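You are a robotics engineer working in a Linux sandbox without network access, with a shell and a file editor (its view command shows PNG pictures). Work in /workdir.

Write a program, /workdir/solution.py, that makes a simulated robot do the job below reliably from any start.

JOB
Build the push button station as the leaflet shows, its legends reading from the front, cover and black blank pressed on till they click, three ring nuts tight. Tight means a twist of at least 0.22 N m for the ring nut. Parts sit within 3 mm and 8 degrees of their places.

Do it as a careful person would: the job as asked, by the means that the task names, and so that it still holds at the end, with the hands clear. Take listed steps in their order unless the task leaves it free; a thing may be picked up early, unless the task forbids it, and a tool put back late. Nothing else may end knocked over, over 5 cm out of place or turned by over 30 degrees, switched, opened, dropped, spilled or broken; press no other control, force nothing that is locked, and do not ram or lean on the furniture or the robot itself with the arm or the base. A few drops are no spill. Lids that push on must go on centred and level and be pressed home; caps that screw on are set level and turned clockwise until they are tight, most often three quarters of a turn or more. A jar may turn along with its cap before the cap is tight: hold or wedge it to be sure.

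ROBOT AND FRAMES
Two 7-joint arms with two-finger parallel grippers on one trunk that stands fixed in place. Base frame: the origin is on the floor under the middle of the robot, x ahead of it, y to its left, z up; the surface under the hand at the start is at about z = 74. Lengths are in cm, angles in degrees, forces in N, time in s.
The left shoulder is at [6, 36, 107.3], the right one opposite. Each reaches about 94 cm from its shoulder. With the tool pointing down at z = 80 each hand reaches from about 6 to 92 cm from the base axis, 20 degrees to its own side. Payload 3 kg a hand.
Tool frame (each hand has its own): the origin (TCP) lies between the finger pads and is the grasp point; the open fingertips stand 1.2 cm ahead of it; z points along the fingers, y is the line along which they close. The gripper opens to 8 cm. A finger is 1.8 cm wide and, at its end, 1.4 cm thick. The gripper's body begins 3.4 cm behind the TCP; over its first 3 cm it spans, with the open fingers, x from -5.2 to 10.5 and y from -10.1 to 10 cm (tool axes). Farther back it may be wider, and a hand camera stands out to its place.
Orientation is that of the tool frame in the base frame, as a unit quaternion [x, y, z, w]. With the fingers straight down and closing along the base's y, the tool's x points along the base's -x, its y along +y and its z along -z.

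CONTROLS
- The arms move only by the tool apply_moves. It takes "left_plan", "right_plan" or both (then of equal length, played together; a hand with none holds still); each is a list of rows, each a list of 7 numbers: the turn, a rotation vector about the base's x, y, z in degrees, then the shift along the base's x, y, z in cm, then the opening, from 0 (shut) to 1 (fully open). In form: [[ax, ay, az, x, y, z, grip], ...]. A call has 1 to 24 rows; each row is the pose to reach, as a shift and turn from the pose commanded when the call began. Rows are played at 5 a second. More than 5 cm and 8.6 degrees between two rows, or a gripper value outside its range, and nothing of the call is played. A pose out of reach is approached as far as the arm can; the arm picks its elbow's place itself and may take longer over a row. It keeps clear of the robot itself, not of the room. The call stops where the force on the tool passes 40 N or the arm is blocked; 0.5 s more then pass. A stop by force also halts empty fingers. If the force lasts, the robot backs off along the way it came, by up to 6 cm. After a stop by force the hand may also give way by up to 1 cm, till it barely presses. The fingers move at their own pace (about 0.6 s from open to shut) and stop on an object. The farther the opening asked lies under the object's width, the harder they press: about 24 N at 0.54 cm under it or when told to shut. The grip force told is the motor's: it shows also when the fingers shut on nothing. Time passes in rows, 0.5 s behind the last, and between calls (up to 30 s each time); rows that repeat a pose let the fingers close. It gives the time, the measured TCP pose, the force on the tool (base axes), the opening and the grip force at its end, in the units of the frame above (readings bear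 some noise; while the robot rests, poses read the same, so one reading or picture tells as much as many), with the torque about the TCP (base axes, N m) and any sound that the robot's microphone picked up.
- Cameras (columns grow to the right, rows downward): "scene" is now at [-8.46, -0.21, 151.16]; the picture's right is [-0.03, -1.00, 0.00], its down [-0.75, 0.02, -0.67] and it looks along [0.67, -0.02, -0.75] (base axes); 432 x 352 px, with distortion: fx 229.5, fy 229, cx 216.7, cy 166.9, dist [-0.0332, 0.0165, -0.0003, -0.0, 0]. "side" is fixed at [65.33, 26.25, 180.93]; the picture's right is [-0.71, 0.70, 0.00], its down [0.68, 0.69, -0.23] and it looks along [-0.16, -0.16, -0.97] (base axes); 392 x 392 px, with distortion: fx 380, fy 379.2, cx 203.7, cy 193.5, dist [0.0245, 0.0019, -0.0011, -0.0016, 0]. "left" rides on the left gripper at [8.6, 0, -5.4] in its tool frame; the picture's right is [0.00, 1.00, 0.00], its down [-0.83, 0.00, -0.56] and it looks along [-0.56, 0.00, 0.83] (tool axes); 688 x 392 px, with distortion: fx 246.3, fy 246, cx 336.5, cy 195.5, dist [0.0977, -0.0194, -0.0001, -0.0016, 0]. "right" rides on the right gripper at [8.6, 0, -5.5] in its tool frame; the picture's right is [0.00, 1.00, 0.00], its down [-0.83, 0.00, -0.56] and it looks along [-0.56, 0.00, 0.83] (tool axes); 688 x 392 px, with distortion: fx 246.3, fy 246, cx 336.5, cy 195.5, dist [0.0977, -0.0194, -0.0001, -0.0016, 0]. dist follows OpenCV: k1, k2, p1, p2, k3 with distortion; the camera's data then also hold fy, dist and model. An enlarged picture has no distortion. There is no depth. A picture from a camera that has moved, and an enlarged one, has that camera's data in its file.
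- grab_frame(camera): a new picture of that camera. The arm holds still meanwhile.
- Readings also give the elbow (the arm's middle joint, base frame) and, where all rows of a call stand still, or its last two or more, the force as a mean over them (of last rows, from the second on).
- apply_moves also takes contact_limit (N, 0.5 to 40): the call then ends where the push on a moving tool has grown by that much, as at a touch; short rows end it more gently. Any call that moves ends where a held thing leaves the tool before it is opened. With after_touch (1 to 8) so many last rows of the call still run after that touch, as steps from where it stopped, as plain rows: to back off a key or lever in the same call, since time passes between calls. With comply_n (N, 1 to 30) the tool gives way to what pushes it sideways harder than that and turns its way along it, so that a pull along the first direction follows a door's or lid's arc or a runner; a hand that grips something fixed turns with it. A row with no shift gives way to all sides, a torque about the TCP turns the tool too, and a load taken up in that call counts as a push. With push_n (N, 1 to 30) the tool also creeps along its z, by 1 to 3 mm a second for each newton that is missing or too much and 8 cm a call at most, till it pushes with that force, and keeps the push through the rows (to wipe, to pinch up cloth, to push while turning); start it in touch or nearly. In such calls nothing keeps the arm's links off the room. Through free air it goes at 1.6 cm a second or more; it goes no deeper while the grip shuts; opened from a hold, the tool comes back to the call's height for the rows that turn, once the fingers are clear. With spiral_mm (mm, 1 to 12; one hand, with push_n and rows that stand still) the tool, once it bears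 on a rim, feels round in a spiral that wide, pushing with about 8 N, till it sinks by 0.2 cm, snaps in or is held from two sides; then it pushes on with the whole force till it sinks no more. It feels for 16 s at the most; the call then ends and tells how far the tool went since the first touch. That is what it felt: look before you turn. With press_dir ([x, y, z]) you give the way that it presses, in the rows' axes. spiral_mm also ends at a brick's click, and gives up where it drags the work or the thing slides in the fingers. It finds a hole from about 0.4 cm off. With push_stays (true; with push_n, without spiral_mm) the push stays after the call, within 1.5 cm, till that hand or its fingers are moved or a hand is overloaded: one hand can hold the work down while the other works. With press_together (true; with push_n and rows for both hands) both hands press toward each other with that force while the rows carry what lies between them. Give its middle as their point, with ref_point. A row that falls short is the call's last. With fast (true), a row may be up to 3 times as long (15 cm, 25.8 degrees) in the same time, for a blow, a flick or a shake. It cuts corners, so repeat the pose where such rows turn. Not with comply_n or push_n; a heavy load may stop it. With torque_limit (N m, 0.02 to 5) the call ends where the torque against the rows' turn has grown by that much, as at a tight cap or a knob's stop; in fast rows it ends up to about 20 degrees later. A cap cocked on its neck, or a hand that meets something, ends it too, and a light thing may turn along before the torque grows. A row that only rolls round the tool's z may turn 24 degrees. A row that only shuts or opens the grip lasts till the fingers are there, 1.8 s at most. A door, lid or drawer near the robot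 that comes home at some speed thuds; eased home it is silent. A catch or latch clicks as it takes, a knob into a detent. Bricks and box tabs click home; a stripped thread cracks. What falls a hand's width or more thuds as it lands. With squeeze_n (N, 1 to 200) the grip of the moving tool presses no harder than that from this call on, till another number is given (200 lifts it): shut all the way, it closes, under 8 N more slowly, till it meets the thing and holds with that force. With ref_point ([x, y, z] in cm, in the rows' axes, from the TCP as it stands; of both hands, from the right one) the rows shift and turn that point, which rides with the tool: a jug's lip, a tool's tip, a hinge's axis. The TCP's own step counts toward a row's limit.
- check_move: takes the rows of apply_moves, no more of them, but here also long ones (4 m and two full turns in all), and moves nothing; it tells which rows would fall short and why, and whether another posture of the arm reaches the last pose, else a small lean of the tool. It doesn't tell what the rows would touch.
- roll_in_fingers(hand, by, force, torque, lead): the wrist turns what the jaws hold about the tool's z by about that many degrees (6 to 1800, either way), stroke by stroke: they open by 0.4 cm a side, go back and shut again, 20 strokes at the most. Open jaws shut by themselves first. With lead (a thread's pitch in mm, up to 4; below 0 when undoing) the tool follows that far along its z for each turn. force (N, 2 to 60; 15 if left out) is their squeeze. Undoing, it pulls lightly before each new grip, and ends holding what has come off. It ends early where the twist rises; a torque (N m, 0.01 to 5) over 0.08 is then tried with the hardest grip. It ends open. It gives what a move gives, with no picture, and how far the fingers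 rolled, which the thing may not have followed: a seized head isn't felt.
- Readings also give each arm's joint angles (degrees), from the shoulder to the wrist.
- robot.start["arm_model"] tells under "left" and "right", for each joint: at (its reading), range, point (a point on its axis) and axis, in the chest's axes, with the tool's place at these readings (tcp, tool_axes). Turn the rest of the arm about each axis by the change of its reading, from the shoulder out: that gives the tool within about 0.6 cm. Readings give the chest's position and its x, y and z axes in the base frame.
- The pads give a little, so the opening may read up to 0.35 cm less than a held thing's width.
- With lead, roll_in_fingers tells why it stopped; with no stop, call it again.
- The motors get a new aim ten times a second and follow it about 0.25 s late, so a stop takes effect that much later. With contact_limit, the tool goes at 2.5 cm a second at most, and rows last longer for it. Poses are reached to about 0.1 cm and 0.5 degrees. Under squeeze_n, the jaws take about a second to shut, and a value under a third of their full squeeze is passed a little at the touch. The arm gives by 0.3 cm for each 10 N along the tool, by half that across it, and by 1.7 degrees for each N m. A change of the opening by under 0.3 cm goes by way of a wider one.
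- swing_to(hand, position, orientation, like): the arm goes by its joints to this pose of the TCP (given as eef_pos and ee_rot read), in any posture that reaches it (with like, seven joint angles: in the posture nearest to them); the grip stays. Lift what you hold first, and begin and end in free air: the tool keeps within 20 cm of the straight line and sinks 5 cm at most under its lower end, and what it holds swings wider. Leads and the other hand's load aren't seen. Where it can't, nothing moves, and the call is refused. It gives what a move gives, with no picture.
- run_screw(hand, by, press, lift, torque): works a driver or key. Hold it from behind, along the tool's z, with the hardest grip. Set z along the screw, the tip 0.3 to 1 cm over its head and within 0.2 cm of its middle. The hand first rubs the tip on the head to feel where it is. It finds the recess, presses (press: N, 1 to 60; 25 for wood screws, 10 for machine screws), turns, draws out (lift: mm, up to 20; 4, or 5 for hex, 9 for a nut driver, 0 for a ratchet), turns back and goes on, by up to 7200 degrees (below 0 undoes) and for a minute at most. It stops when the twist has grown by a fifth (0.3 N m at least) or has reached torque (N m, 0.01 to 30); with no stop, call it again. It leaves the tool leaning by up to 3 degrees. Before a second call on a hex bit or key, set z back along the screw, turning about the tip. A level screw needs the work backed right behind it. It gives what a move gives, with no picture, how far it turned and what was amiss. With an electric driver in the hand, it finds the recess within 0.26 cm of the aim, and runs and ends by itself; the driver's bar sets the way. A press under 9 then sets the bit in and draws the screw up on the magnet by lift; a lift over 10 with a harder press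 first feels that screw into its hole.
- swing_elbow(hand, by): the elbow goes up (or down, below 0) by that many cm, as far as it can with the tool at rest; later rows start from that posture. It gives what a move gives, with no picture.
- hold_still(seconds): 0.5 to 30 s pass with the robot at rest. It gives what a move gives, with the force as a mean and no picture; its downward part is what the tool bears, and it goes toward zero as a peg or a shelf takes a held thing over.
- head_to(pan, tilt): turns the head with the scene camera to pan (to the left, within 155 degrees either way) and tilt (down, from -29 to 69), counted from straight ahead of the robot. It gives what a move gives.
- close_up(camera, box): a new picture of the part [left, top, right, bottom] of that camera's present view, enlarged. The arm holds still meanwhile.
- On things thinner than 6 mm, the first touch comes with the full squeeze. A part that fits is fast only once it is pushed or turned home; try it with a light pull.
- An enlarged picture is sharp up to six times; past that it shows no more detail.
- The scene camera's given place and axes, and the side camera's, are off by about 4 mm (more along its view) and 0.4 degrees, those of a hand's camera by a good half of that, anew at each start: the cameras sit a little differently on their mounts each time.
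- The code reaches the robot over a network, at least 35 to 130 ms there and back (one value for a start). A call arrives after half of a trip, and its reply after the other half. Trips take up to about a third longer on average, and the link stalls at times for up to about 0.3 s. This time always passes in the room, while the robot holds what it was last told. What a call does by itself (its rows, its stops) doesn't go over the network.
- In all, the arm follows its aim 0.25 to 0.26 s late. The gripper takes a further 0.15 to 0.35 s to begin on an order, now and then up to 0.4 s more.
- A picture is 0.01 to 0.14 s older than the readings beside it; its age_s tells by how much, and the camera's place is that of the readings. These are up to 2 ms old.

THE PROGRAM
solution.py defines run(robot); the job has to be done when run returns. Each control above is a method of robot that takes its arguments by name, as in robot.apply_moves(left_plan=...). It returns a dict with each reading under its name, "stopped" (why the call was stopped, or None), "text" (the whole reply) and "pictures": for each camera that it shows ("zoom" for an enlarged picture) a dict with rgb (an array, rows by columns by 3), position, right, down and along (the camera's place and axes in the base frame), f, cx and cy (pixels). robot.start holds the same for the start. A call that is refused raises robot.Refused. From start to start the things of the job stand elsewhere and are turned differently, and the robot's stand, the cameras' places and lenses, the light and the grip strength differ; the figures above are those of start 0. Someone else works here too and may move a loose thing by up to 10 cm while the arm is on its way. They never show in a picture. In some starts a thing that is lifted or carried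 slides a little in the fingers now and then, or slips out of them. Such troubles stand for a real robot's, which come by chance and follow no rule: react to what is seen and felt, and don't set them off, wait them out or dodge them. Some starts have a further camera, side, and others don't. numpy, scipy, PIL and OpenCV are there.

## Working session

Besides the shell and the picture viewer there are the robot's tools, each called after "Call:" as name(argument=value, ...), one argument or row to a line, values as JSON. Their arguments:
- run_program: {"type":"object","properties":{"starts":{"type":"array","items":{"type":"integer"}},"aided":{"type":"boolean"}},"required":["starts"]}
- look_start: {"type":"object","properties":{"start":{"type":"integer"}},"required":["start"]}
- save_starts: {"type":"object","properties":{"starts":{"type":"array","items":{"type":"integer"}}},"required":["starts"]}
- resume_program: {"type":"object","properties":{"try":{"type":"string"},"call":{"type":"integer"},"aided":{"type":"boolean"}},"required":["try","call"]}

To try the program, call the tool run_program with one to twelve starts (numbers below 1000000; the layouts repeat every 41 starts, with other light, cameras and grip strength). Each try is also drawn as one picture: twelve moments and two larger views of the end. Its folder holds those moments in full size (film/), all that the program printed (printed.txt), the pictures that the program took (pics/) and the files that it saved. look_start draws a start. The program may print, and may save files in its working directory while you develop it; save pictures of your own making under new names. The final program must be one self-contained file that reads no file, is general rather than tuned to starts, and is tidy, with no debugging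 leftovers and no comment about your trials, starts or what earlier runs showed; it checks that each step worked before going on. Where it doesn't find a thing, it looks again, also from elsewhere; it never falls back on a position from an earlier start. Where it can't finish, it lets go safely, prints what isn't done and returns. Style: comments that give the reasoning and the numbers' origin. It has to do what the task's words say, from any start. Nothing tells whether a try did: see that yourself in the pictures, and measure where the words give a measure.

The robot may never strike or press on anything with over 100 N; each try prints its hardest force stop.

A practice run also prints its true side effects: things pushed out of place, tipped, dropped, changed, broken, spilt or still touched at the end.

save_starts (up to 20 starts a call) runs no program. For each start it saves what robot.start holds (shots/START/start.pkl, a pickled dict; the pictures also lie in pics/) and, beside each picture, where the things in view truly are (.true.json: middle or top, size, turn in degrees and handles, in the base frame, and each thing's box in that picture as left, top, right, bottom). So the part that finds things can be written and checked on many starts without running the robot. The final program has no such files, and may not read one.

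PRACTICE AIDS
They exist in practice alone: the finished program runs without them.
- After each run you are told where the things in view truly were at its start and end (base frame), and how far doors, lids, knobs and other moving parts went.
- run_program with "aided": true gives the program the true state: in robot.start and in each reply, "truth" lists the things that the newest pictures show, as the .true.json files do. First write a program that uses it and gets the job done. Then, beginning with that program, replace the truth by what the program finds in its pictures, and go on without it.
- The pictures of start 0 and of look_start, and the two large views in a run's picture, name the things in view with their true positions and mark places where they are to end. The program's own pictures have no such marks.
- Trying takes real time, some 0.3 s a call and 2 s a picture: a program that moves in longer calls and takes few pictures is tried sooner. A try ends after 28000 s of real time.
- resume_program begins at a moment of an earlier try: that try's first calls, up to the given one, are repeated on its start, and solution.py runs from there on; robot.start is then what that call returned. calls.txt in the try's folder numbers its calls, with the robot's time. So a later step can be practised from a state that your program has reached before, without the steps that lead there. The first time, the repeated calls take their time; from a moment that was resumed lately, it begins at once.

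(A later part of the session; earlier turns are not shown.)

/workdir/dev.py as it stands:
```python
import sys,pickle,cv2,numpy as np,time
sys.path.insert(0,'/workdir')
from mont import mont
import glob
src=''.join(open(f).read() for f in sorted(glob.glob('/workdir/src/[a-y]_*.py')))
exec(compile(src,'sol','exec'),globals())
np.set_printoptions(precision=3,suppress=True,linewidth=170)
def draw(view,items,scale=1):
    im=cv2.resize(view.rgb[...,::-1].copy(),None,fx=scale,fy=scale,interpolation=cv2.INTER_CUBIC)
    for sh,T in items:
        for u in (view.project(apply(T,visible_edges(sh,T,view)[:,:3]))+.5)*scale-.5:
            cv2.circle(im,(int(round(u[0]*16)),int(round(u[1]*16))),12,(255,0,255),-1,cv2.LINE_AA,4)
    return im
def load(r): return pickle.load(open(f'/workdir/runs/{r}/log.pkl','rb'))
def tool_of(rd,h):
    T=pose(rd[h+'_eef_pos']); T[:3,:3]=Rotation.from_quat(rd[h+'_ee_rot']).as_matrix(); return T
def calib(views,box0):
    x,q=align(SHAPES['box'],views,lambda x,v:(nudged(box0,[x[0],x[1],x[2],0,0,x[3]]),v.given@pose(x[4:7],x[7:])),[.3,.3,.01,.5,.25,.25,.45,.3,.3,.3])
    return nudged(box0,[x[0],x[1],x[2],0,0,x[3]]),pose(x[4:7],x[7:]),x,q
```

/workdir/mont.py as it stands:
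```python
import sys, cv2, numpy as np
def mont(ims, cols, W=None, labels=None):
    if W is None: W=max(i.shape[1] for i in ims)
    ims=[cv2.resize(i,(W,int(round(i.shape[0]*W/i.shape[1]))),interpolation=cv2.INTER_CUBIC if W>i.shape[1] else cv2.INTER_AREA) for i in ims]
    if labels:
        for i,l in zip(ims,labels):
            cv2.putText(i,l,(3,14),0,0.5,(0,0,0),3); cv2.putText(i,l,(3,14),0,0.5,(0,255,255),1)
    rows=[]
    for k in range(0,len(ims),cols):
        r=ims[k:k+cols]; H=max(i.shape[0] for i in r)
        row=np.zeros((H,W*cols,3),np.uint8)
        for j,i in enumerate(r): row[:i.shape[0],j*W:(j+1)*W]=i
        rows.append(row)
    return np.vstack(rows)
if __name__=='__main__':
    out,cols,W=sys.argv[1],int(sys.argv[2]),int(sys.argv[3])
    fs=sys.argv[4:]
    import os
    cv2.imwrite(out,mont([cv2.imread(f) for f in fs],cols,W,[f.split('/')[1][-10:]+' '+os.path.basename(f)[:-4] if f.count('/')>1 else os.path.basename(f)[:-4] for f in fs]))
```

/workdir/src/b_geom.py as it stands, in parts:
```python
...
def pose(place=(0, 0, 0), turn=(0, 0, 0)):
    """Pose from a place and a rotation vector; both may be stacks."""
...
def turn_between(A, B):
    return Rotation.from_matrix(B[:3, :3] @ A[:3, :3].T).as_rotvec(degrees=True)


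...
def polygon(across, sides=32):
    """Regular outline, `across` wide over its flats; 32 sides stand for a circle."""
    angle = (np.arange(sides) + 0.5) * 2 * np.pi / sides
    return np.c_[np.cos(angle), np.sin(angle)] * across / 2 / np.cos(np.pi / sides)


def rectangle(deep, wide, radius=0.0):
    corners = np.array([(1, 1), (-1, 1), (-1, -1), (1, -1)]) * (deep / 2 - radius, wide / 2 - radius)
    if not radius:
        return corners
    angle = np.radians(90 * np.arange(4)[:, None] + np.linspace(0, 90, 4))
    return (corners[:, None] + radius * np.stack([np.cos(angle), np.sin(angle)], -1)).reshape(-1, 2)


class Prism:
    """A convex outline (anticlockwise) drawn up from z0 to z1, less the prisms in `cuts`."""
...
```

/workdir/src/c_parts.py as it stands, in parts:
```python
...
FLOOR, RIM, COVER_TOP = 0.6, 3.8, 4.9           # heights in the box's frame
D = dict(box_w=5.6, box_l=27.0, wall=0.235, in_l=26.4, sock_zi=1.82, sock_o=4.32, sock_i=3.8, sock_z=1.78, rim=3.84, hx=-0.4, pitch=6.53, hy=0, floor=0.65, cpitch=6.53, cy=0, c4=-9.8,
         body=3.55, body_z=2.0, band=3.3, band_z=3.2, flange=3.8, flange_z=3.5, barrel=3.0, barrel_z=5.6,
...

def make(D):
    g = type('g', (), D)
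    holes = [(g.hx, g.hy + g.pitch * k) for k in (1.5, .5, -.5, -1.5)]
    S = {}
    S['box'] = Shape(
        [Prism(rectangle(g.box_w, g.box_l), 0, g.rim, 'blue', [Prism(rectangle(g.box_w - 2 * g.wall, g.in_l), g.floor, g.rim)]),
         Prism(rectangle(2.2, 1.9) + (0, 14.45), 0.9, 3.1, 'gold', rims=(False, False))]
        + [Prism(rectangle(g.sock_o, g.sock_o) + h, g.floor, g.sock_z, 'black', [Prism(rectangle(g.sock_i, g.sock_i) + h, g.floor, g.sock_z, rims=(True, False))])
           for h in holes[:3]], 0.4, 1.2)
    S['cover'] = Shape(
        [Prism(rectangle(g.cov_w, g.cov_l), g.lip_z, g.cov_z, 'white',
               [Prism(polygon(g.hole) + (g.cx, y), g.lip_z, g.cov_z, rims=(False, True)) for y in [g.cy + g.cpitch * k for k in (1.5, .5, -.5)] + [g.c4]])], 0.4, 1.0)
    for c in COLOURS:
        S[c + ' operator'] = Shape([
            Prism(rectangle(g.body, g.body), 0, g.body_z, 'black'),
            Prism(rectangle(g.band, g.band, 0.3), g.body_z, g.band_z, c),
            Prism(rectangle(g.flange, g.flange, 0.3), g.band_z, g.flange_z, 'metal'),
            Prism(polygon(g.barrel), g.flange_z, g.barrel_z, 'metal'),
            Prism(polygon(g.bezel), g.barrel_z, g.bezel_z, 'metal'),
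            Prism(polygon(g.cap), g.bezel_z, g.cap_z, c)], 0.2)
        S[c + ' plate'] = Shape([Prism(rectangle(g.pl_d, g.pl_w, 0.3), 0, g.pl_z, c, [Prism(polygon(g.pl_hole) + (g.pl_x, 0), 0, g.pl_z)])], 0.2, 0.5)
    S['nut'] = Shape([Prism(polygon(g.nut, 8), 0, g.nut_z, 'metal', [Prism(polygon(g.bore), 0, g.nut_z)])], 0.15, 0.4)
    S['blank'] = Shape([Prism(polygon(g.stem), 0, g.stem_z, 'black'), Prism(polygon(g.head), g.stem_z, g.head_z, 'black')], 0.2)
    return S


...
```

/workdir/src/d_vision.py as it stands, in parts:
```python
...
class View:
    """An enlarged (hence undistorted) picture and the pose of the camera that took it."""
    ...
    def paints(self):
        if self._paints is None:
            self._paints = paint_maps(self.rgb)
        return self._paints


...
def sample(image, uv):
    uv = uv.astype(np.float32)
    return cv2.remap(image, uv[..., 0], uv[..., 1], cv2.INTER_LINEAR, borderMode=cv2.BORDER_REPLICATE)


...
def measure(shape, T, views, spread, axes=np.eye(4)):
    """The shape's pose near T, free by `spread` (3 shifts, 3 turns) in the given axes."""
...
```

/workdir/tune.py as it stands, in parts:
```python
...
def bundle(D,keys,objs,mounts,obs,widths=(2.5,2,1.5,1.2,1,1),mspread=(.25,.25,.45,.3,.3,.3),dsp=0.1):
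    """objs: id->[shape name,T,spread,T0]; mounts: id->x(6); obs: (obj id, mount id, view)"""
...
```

```bash
cd /workdir; cat >> dev.py <<'E'
def true_pose(t):
    n=t['name']; c=np.array(t['centre']); z=t['foot_top_z'][0]; yaw=t['yaw']+90
    T=pose([c[0],c[1],z],[0,0,yaw])
    if n=='station box': T=T@pose((0,-1,0))
    return T
def key(n): return {'ring nut':'nut','black hole blank':'blank','station box':'box','station cover':'cover'}.get(n,n.replace(' button','').replace(' legend',''))
E
cat > tmp/t7.py <<'E'
from tune import *
objs0,mounts,D2=pickle.load(open('tmp/b13.pkl','rb')); S=make(D2)
objs={};obs=[]
for s in (0,9,14):
    L=load(f'013_start{s}'); TT=[t for l in L for t in l[3]]; T={key(t['name']):t for t in TT}
    T['nut']=[t for t in L[0][3] if t['name']=='ring nut'][0]
    for tag,h,names in [(c+' operator','l',[c+' operator']) for c in COLOURS]+[('blank','l',['blank']),('plates','r',[c+' plate' for c in COLOURS]),('nut','r',['nut'])]:
        vs=[View(l[1]) for l in L if l[0]==tag]; x=mounts[s,h]
        for v in vs: v.camera=v.given@pose(x[:3],x[3:6])
        for n in names:
            if not vs or T[n]['tilt']>3: continue
            T0=true_pose(T[n]); B,q=measure(S[n],T0,vs,[.15,.15,.02,.1,.1,1.5])
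            objs[s,n]=[n,B,[.1,.1,.02,.1,.1,1],T0]; obs+=[((s,n),(s,h),v) for v in vs]
m0=dict(mounts)
for s in (0,9,14):
    cal=[View(l[1]) for l in load(f'013_start{s}') if l[0]=='cal']; objs[s]=objs0[s]; obs+=[(s,(s,'lr'[k//7]),v) for k,v in enumerate(cal)]
D3,qs=bundle(D2,'body body_z band band_z flange flange_z barrel barrel_z bezel bezel_z cap cap_z pl_d pl_w pl_z pl_hole pl_x nut bore nut_z head stem stem_z head_z'.split(),objs,mounts,obs,(4,3,3,2.5,2,2,1.5,1.2,1,1))
S=make(D3); ims=[]
for k,o in objs.items():
    if isinstance(k,tuple):
        vs=[v for a,m,v in obs if a==k]
        print(k,(o[1][:3,3]-o[3][:3,3]).round(2),turn_between(o[3],o[1])[2].round(1),[round(float(q),2) for q,a in zip(qs,obs) if a[0]==k],*[(measure(S[o[0]],o[1],[v],[.1,.1,.005,.1,.1,.5])[0][:2,3]-o[1][:2,3]).round(2) for v in vs])
        if k in((14,'white operator'),(14,'red operator'),(9,'blank'),(14,'nut')): ims+=[draw(v,[(S[o[0]],o[1])],1.6)[20:-20,250:-250] for v in vs]
cv2.imwrite('tmp/m.png',mont(ims,4,480))
pickle.dump((objs,mounts,D3),open('tmp/b13p.pkl','wb'))
E
./py tmp/t7.py
```

```text
q 0.717 body=3.511(0.004) body_z=2.128(0.009) band=3.372(0.007) band_z=3.238(0.009) flange=3.763(0.003) flange_z=3.666(0.008) barrel=2.984(0.003) barrel_z=5.742(0.010) bezel=2.813(0.004) bezel_z=6.050(0.009) cap=2.216(0.004) cap_z=6.824(0.009) pl_d=5.110(0.003) pl_w=4.398(0.003) pl_z=0.275(0.003) pl_hole=3.115(0.002) pl_x=-0.597(0.002) nut=3.803(0.002) bore=3.053(0.003) nut_z=0.945(0.005) head=3.787(0.002) stem=2.978(0.017) stem_z=0.735(0.012) head_z=1.586(0.012)
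(0, 'blank') [ 0.04  0.12 -0.01] -0.5 [0.54, 0.81, 0.5] [ 0.02 -0.01] [-0.  0.] [ 0. -0.]
(0, 'white plate') [-0.02 -0.05  0.05] 0.0 [0.77, 0.79, 0.86] [ 0.01 -0.  ] [-0.01 -0.  ] [-0.  0.]
(0, 'green plate') [-0.01 -0.09  0.04] -0.0 [0.86, 0.91, 0.83] [0.   0.01] [ 0. -0.] [ 0.   -0.01]
(0, 'red plate') [-0.02 -0.01  0.07] -0.0 [0.76, 0.85, 0.93] [ 0. -0.] [0. 0.] [-0.01 -0.  ]
(0, 'nut') [-0.01 -0.06 -0.01] 0.2 [0.49, 0.51, 0.5] [-0.01  0.02] [-0.   -0.01] [ 0.01 -0.01]
(9, 'white operator') [ 0.03 -0.03  0.05] -0.8 [0.68, 0.62, 0.63] [0.01 0.01] [-0.02 -0.02] [ 0. -0.]
(9, 'red operator') [ 0.04 -0.05  0.02] -0.6 [0.64, 0.64, 0.67] [ 0.01 -0.  ] [-0.02 -0.02] [0.   0.01]
(9, 'blank') [ 0.03 -0.    0.02] -0.1 [0.59, 0.87, 0.54] [ 0.02 -0.01] [-0.  0.] [0.01 0.02]
(9, 'white plate') [0.02 0.06 0.03] 0.1 [0.87, 0.84, 0.88] [-0.01 -0.  ] [0.   0.01] [ 0.01 -0.  ]
(9, 'green plate') [0.02 0.01 0.03] 0.1 [0.79, 0.91, 0.86] [-0.01  0.01] [-0.03  0.  ] [ 0.01 -0.01]
(9, 'red plate') [0.02 0.09 0.03] -0.0 [0.84, 0.8, 0.92] [-0.01  0.  ] [0. 0.] [ 0.01 -0.  ]
(9, 'nut') [-0.    0.05 -0.02] 0.1 [0.63, 0.53, 0.58] [-0.    0.01] [-0.   -0.01] [0.01 0.  ]
(14, 'green operator') [0.03 0.   0.02] 0.4 [0.63, 0.66, 0.65] [0.   0.02] [-0.01 -0.02] [ 0.01 -0.01]
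(14, 'red operator') [ 0.02 -0.03  0.05] 0.1 [0.6, 0.71, 0.69] [0.   0.01] [-0.01 -0.01] [ 0.   -0.01]
(14, 'blank') [ 0.01  0.02 -0.01] 0.4 [0.66, 0.81, 0.41] [0. 0.] [-0.  0.] [0.03 0.04]
(14, 'white plate') [-0.05  0.05  0.06] 0.3 [0.82, 0.83, 0.89] [0.01 0.  ] [-0.01 -0.01] [-0.  0.]
(14, 'green plate') [-0.01 -0.    0.05] 0.1 [0.83, 0.92, 0.85] [0.01 0.02] [-0.05 -0.  ] [-0.01 -0.01]
(14, 'red plate') [-0.09  0.09  0.09] 0.2 [0.81, 0.84, 0.95] [ 0.   -0.01] [-0.    0.01] [-0.01 -0.  ]
(14, 'nut') [-0.05  0.05 -0.02] 0.2 [0.6, 0.49, 0.51] [-0.02  0.  ] [ 0.01 -0.01] [0.01 0.01]
```

View /workdir/tmp/m.png

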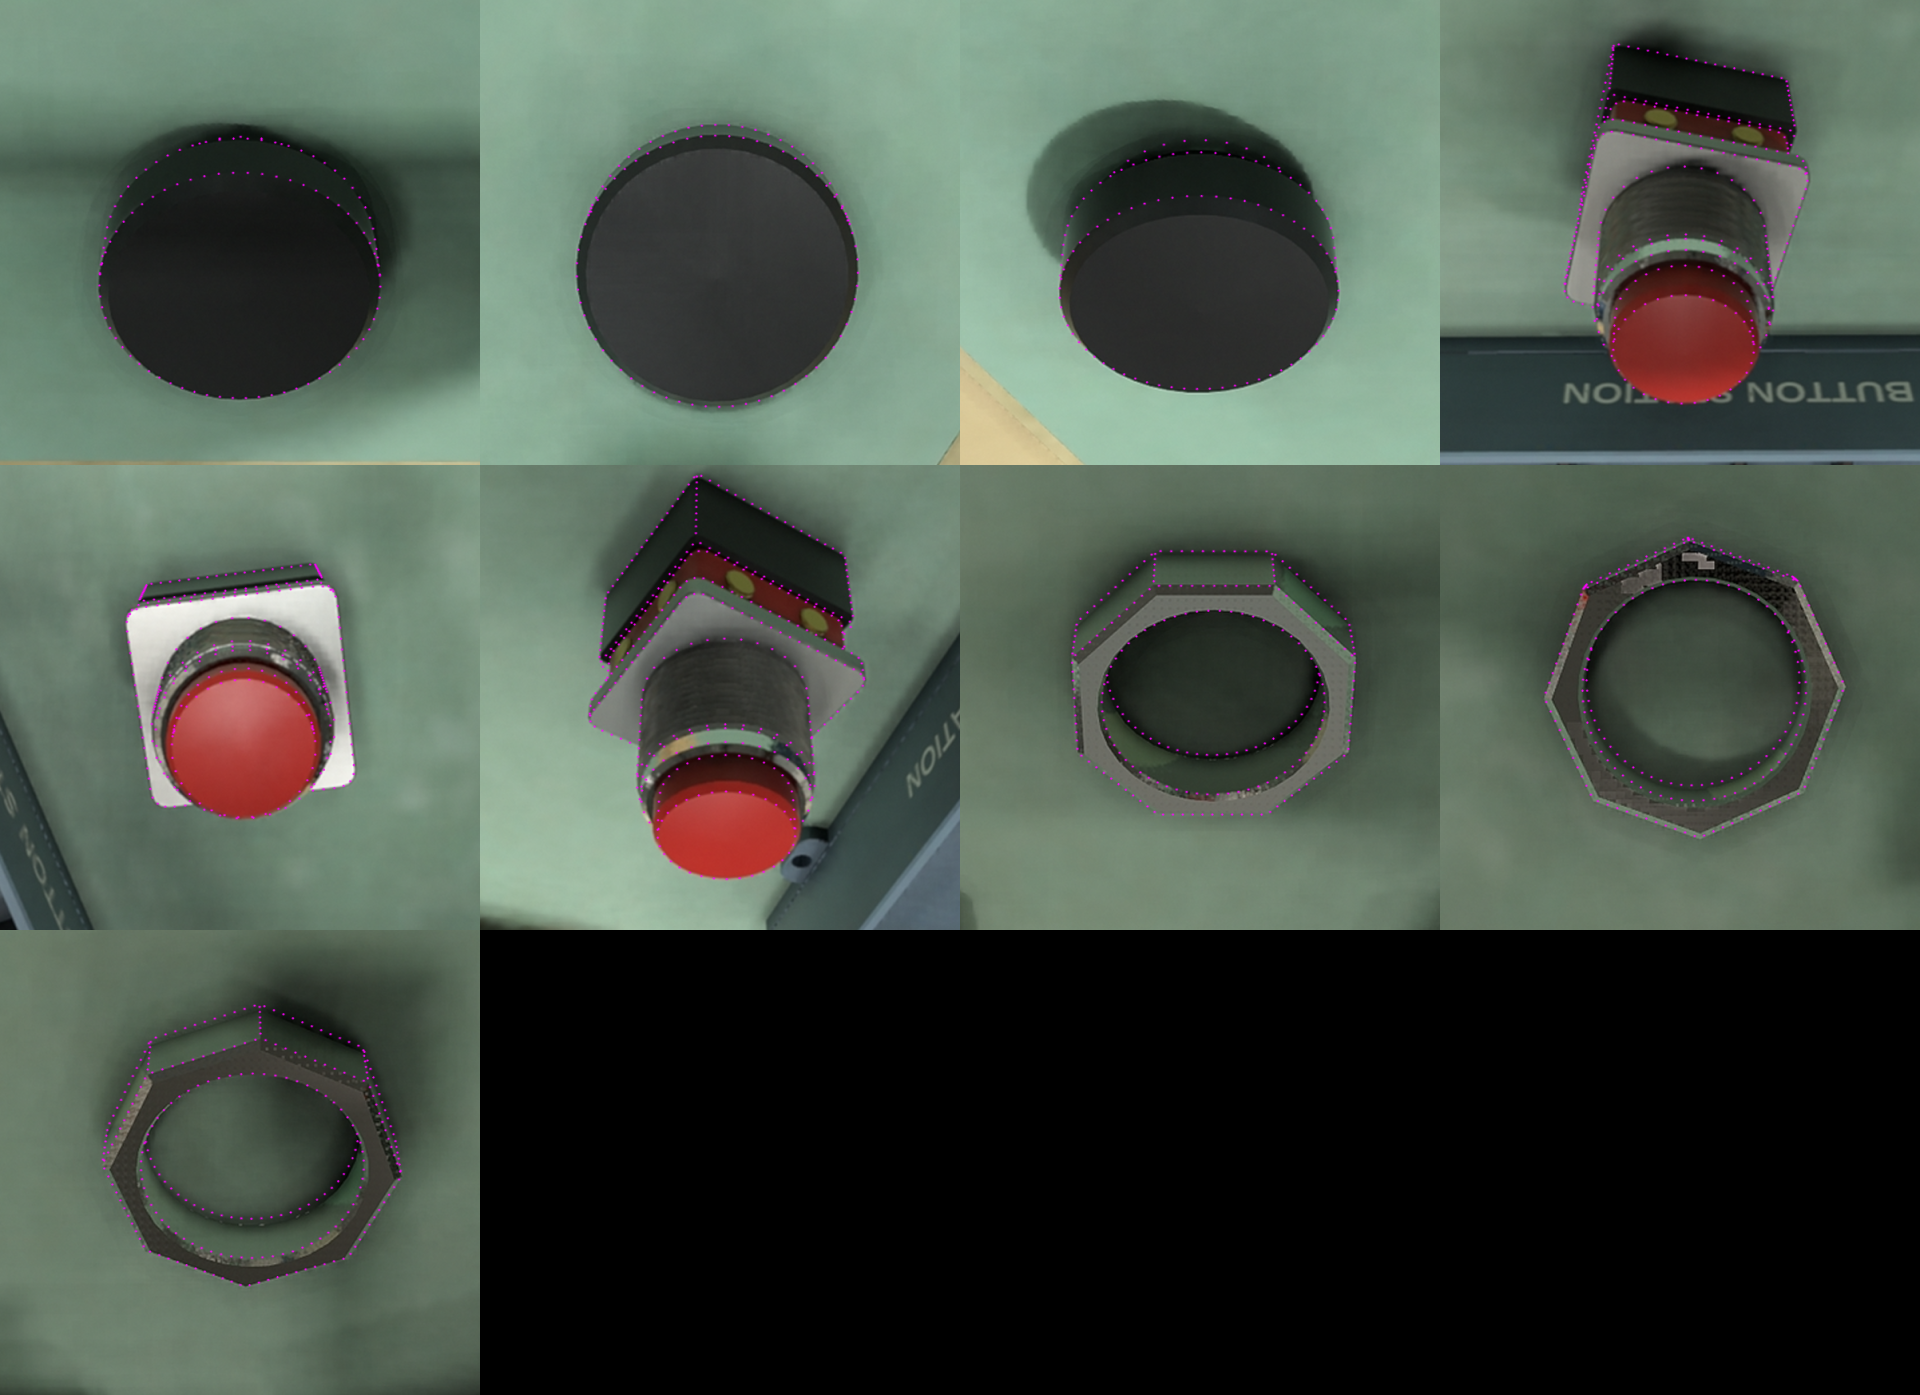

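```bash
cd /workdir; python3 - <<'E'
s=open('/workdir/src/c_parts.py').read()
a=s.index("D = dict("); b=s.index("def make")
s=s[:a]+'''D = dict(box_w=5.54, box_l=26.98, wall=0.228, in_l=26.3, sock_o=4.26, sock_i=3.78, sock_z=1.76, rim=3.85, hx=-0.4, pitch=6.52, hy=0, floor=0.69,
         body=3.52, body_z=2.1, band=3.37, band_z=3.24, flange=3.77, flange_z=3.65, barrel=2.99, barrel_z=5.74,
         bezel=2.81, bezel_z=6.02, cap=2.34, cap_z=6.62, top=2.1, top_z=6.8,
         cov_w=5.59, cov_l=27.0, cov_z=1.5, lip_z=0.54, hole=3.12, cx=-0.39, cpitch=6.52, cy=0, c4=-9.78,
         pl_d=5.11, pl_w=4.4, pl_z=0.28, pl_hole=3.115, pl_x=-0.6,
         nut=3.8, bore=3.05, nut_z=0.9, ntop=3.6, ntop_z=1.0, head=3.8, stem=3.0, stem_z=0.72, head_z=1.55, htop=3.5, htop_z=1.7)
TOP, FOOT = (False, True), (True, False)


'''+s[b:]
s=s.replace("Prism(polygon(g.bezel), g.barrel_z, g.bezel_z, 'metal'),","Prism(polygon(g.bezel), g.barrel_z, g.bezel_z, 'metal', rims=TOP),")
s=s.replace("Prism(polygon(g.cap), g.bezel_z, g.cap_z, c)]","Prism(polygon(g.cap), g.bezel_z, g.cap_z, c),\n            Prism(polygon(g.top), g.cap_z, g.top_z, c, rims=TOP)]")
s=s.replace("[Prism(polygon(g.bore), 0, g.nut_z)])]","[Prism(polygon(g.bore), 0, g.nut_z, rims=FOOT)]),\n                      Prism(polygon(g.ntop, 8), g.nut_z, g.ntop_z, 'metal', [Prism(polygon(g.bore), g.nut_z, g.ntop_z, rims=TOP)], TOP)]")
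s=s.replace("g.stem_z, g.head_z, 'black')]","g.stem_z, g.head_z, 'black'),\n                        Prism(polygon(g.htop), g.head_z, g.htop_z, 'black', rims=TOP)]")
open('/workdir/src/c_parts.py','w').write(s)
s=open('tmp/t7.py').read()
s=s.replace("S=make(D2)\n","D2=D; S=make(D2)\n",1).replace("cap_z pl_d","cap_z top top_z ntop ntop_z htop htop_z pl_d").replace("(4,3,3,2.5,2,2,1.5,1.2,1,1)","(2.5,2,2,1.5,1.5,1.2,1,1)")
s=s.replace("print(k,(o","k[0]==14 and print(k,(o")
open('tmp/t7.py','w').write(s)
E
./py tmp/t7.py
```

```text
q 0.726 body=3.515(0.004) body_z=2.129(0.009) band=3.377(0.007) band_z=3.239(0.009) flange=3.768(0.003) flange_z=3.671(0.008) barrel=2.975(0.003) barrel_z=5.854(0.010) bezel=2.830(0.005) bezel_z=6.069(0.009) cap=2.397(0.004) cap_z=6.673(0.010) top=2.213(0.004) top_z=6.830(0.009) ntop=3.614(0.003) ntop_z=1.064(0.006) htop=3.505(0.003) htop_z=1.783(0.011) pl_d=5.117(0.003) pl_w=4.402(0.003) pl_z=0.275(0.003) pl_hole=3.119(0.002) pl_x=-0.599(0.002) nut=3.804(0.003) bore=3.155(0.003) nut_z=0.945(0.006) head=3.793(0.002) stem=2.981(0.017) stem_z=0.779(0.012) head_z=1.574(0.012)
(14, 'green operator') [0.02 0.   0.02] 0.3 [0.64, 0.67, 0.69] [0.   0.03] [-0.01 -0.02] [ 0.01 -0.01]
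(14, 'red operator') [ 0.02 -0.03  0.04] 0.1 [0.6, 0.74, 0.74] [0.01 0.04] [-0.01 -0.01] [ 0.   -0.01]
(14, 'blank') [0.01 0.02 0.  ] 0.2 [0.61, 0.76, 0.51] [-0.01 -0.  ] [-0.  0.] [0.02 0.  ]
(14, 'white plate') [-0.05  0.06  0.07] 0.3 [0.82, 0.83, 0.89] [0.01 0.  ] [-0.01 -0.  ] [ 0. -0.]
(14, 'green plate') [-0.01 -0.01  0.05] 0.1 [0.84, 0.92, 0.85] [0.01 0.02] [-0.05 -0.  ] [-0.01 -0.01]
(14, 'red plate') [-0.08  0.1   0.09] 0.2 [0.81, 0.84, 0.95] [ 0.01 -0.01] [-0.    0.01] [-0. -0.]
(14, 'nut') [-0.05  0.05 -0.02] 0.2 [0.6, 0.49, 0.58] [-0.01  0.  ] [ 0.02 -0.02] [0.   0.01]
```

```bash
cd /workdir; python3 - <<'E'
s=open('/workdir/src/c_parts.py').read()
a=s.index("D = dict("); b=s.index("TOP, FOOT")
s=s[:a]+'''D = dict(box_w=5.54, box_l=26.98, wall=0.228, in_l=26.3, sock_o=4.26, sock_i=3.78, sock_z=1.71, rim=3.8, hx=-0.4, pitch=6.52, hy=0, floor=0.64, foot=-0.05,
         body=3.52, body_z=2.1, band=3.38, band_z=3.21, flange=3.77, flange_z=3.64, barrel=2.98, barrel_z=5.82,
         bezel=2.83, bezel_z=6.04, cap=2.4, cap_z=6.64, top=2.2, top_z=6.8,
         cov_w=5.59, cov_l=27.0, cov_z=1.45, lip_z=0.49, hole=3.12, cx=-0.39, cpitch=6.52, cy=0, c4=-9.78,
         pl_d=5.11, pl_w=4.4, pl_z=0.28, pl_hole=3.12, pl_x=-0.6,
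         nut=3.8, bore=3.1, nut_z=0.88, ntop=3.61, ntop_z=1.0, head=3.8, stem=2.98, stem_z=0.72, head_z=1.52, htop=3.5, htop_z=1.72)
'''+s[b:]
s=s.replace("rectangle(g.box_w, g.box_l), 0, g.rim","rectangle(g.box_w, g.box_l), g.foot, g.rim")
open('/workdir/src/c_parts.py','w').write(s)
E
cat >> src/d_vision.py <<'E'

def stitched(wide, tiles):
    """One sharp picture from enlargements taken from the same place; `wide` fills the gaps."""
    f = 680.0
    height, width = np.array(wide['rgb'].shape[:2]) * f / wide['f']
    out = dict(wide, f=f, cx=wide['cx'] * f / wide['f'], cy=wide['cy'] * f / wide['f'])
    rays = (np.moveaxis(np.indices((int(height), int(width)), np.float32)[::-1], 0, -1) - (out['cx'], out['cy'])) / f
    total, weights = 0, 0
    for picture in [wide] + tiles:
        uv = rays * picture['f'] + (picture['cx'], picture['cy'])
        margin = np.minimum(uv, np.array(picture['rgb'].shape[1::-1]) - 1 - uv).min(-1)
        weight = 0.01 if picture is wide else np.clip(margin, 0, 15)[..., None]
        total, weights = total + weight * sample(picture['rgb'], uv), weights + weight
    return dict(out, rgb=(total / weights).astype(np.uint8))

E
cat >> dev.py <<'E'
def survey_of(L):
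    wide=dict(L[0][1]); wide.pop('dist',None)
    return View(stitched(wide,[l[1] for l in L if l[0]=='tile']))
PAL=dict(board=(90,130,90),wood=(90,130,160),red=(0,0,255),green=(0,255,0),gold=(0,220,255),blue=(255,80,0),black=(0,0,0),white=(255,255,255),metal=(255,0,255))
def classes(v):
    m=np.stack([v.paints[k]*(.9 if k=='metal' else 1) for k in PAL]+[np.full(v.rgb.shape[:2],.4)])
    return np.array(list(PAL.values())+[(255,255,0)],np.uint8)[m.argmax(0)]
E
cat > tmp/t8.py <<'E'
from dev import *
ims=[]
for r in ('013_start9','013_start14','012_start16'):
    t=time.time(); v=survey_of(load(r)); c=classes(v); print(time.time()-t,v.rgb.shape)
    ims+=[v.rgb[280:700,280:1130,::-1].copy(),c[280:700,280:1130]]
cv2.imwrite('tmp/m.png',mont(ims,2))
E
./py tmp/t8.py
```

```text
1.3517394065856934 (1332, 1649, 3)
0.956744909286499 (1343, 1662, 3)
0.5355398654937744 (1107, 1358, 3)
```

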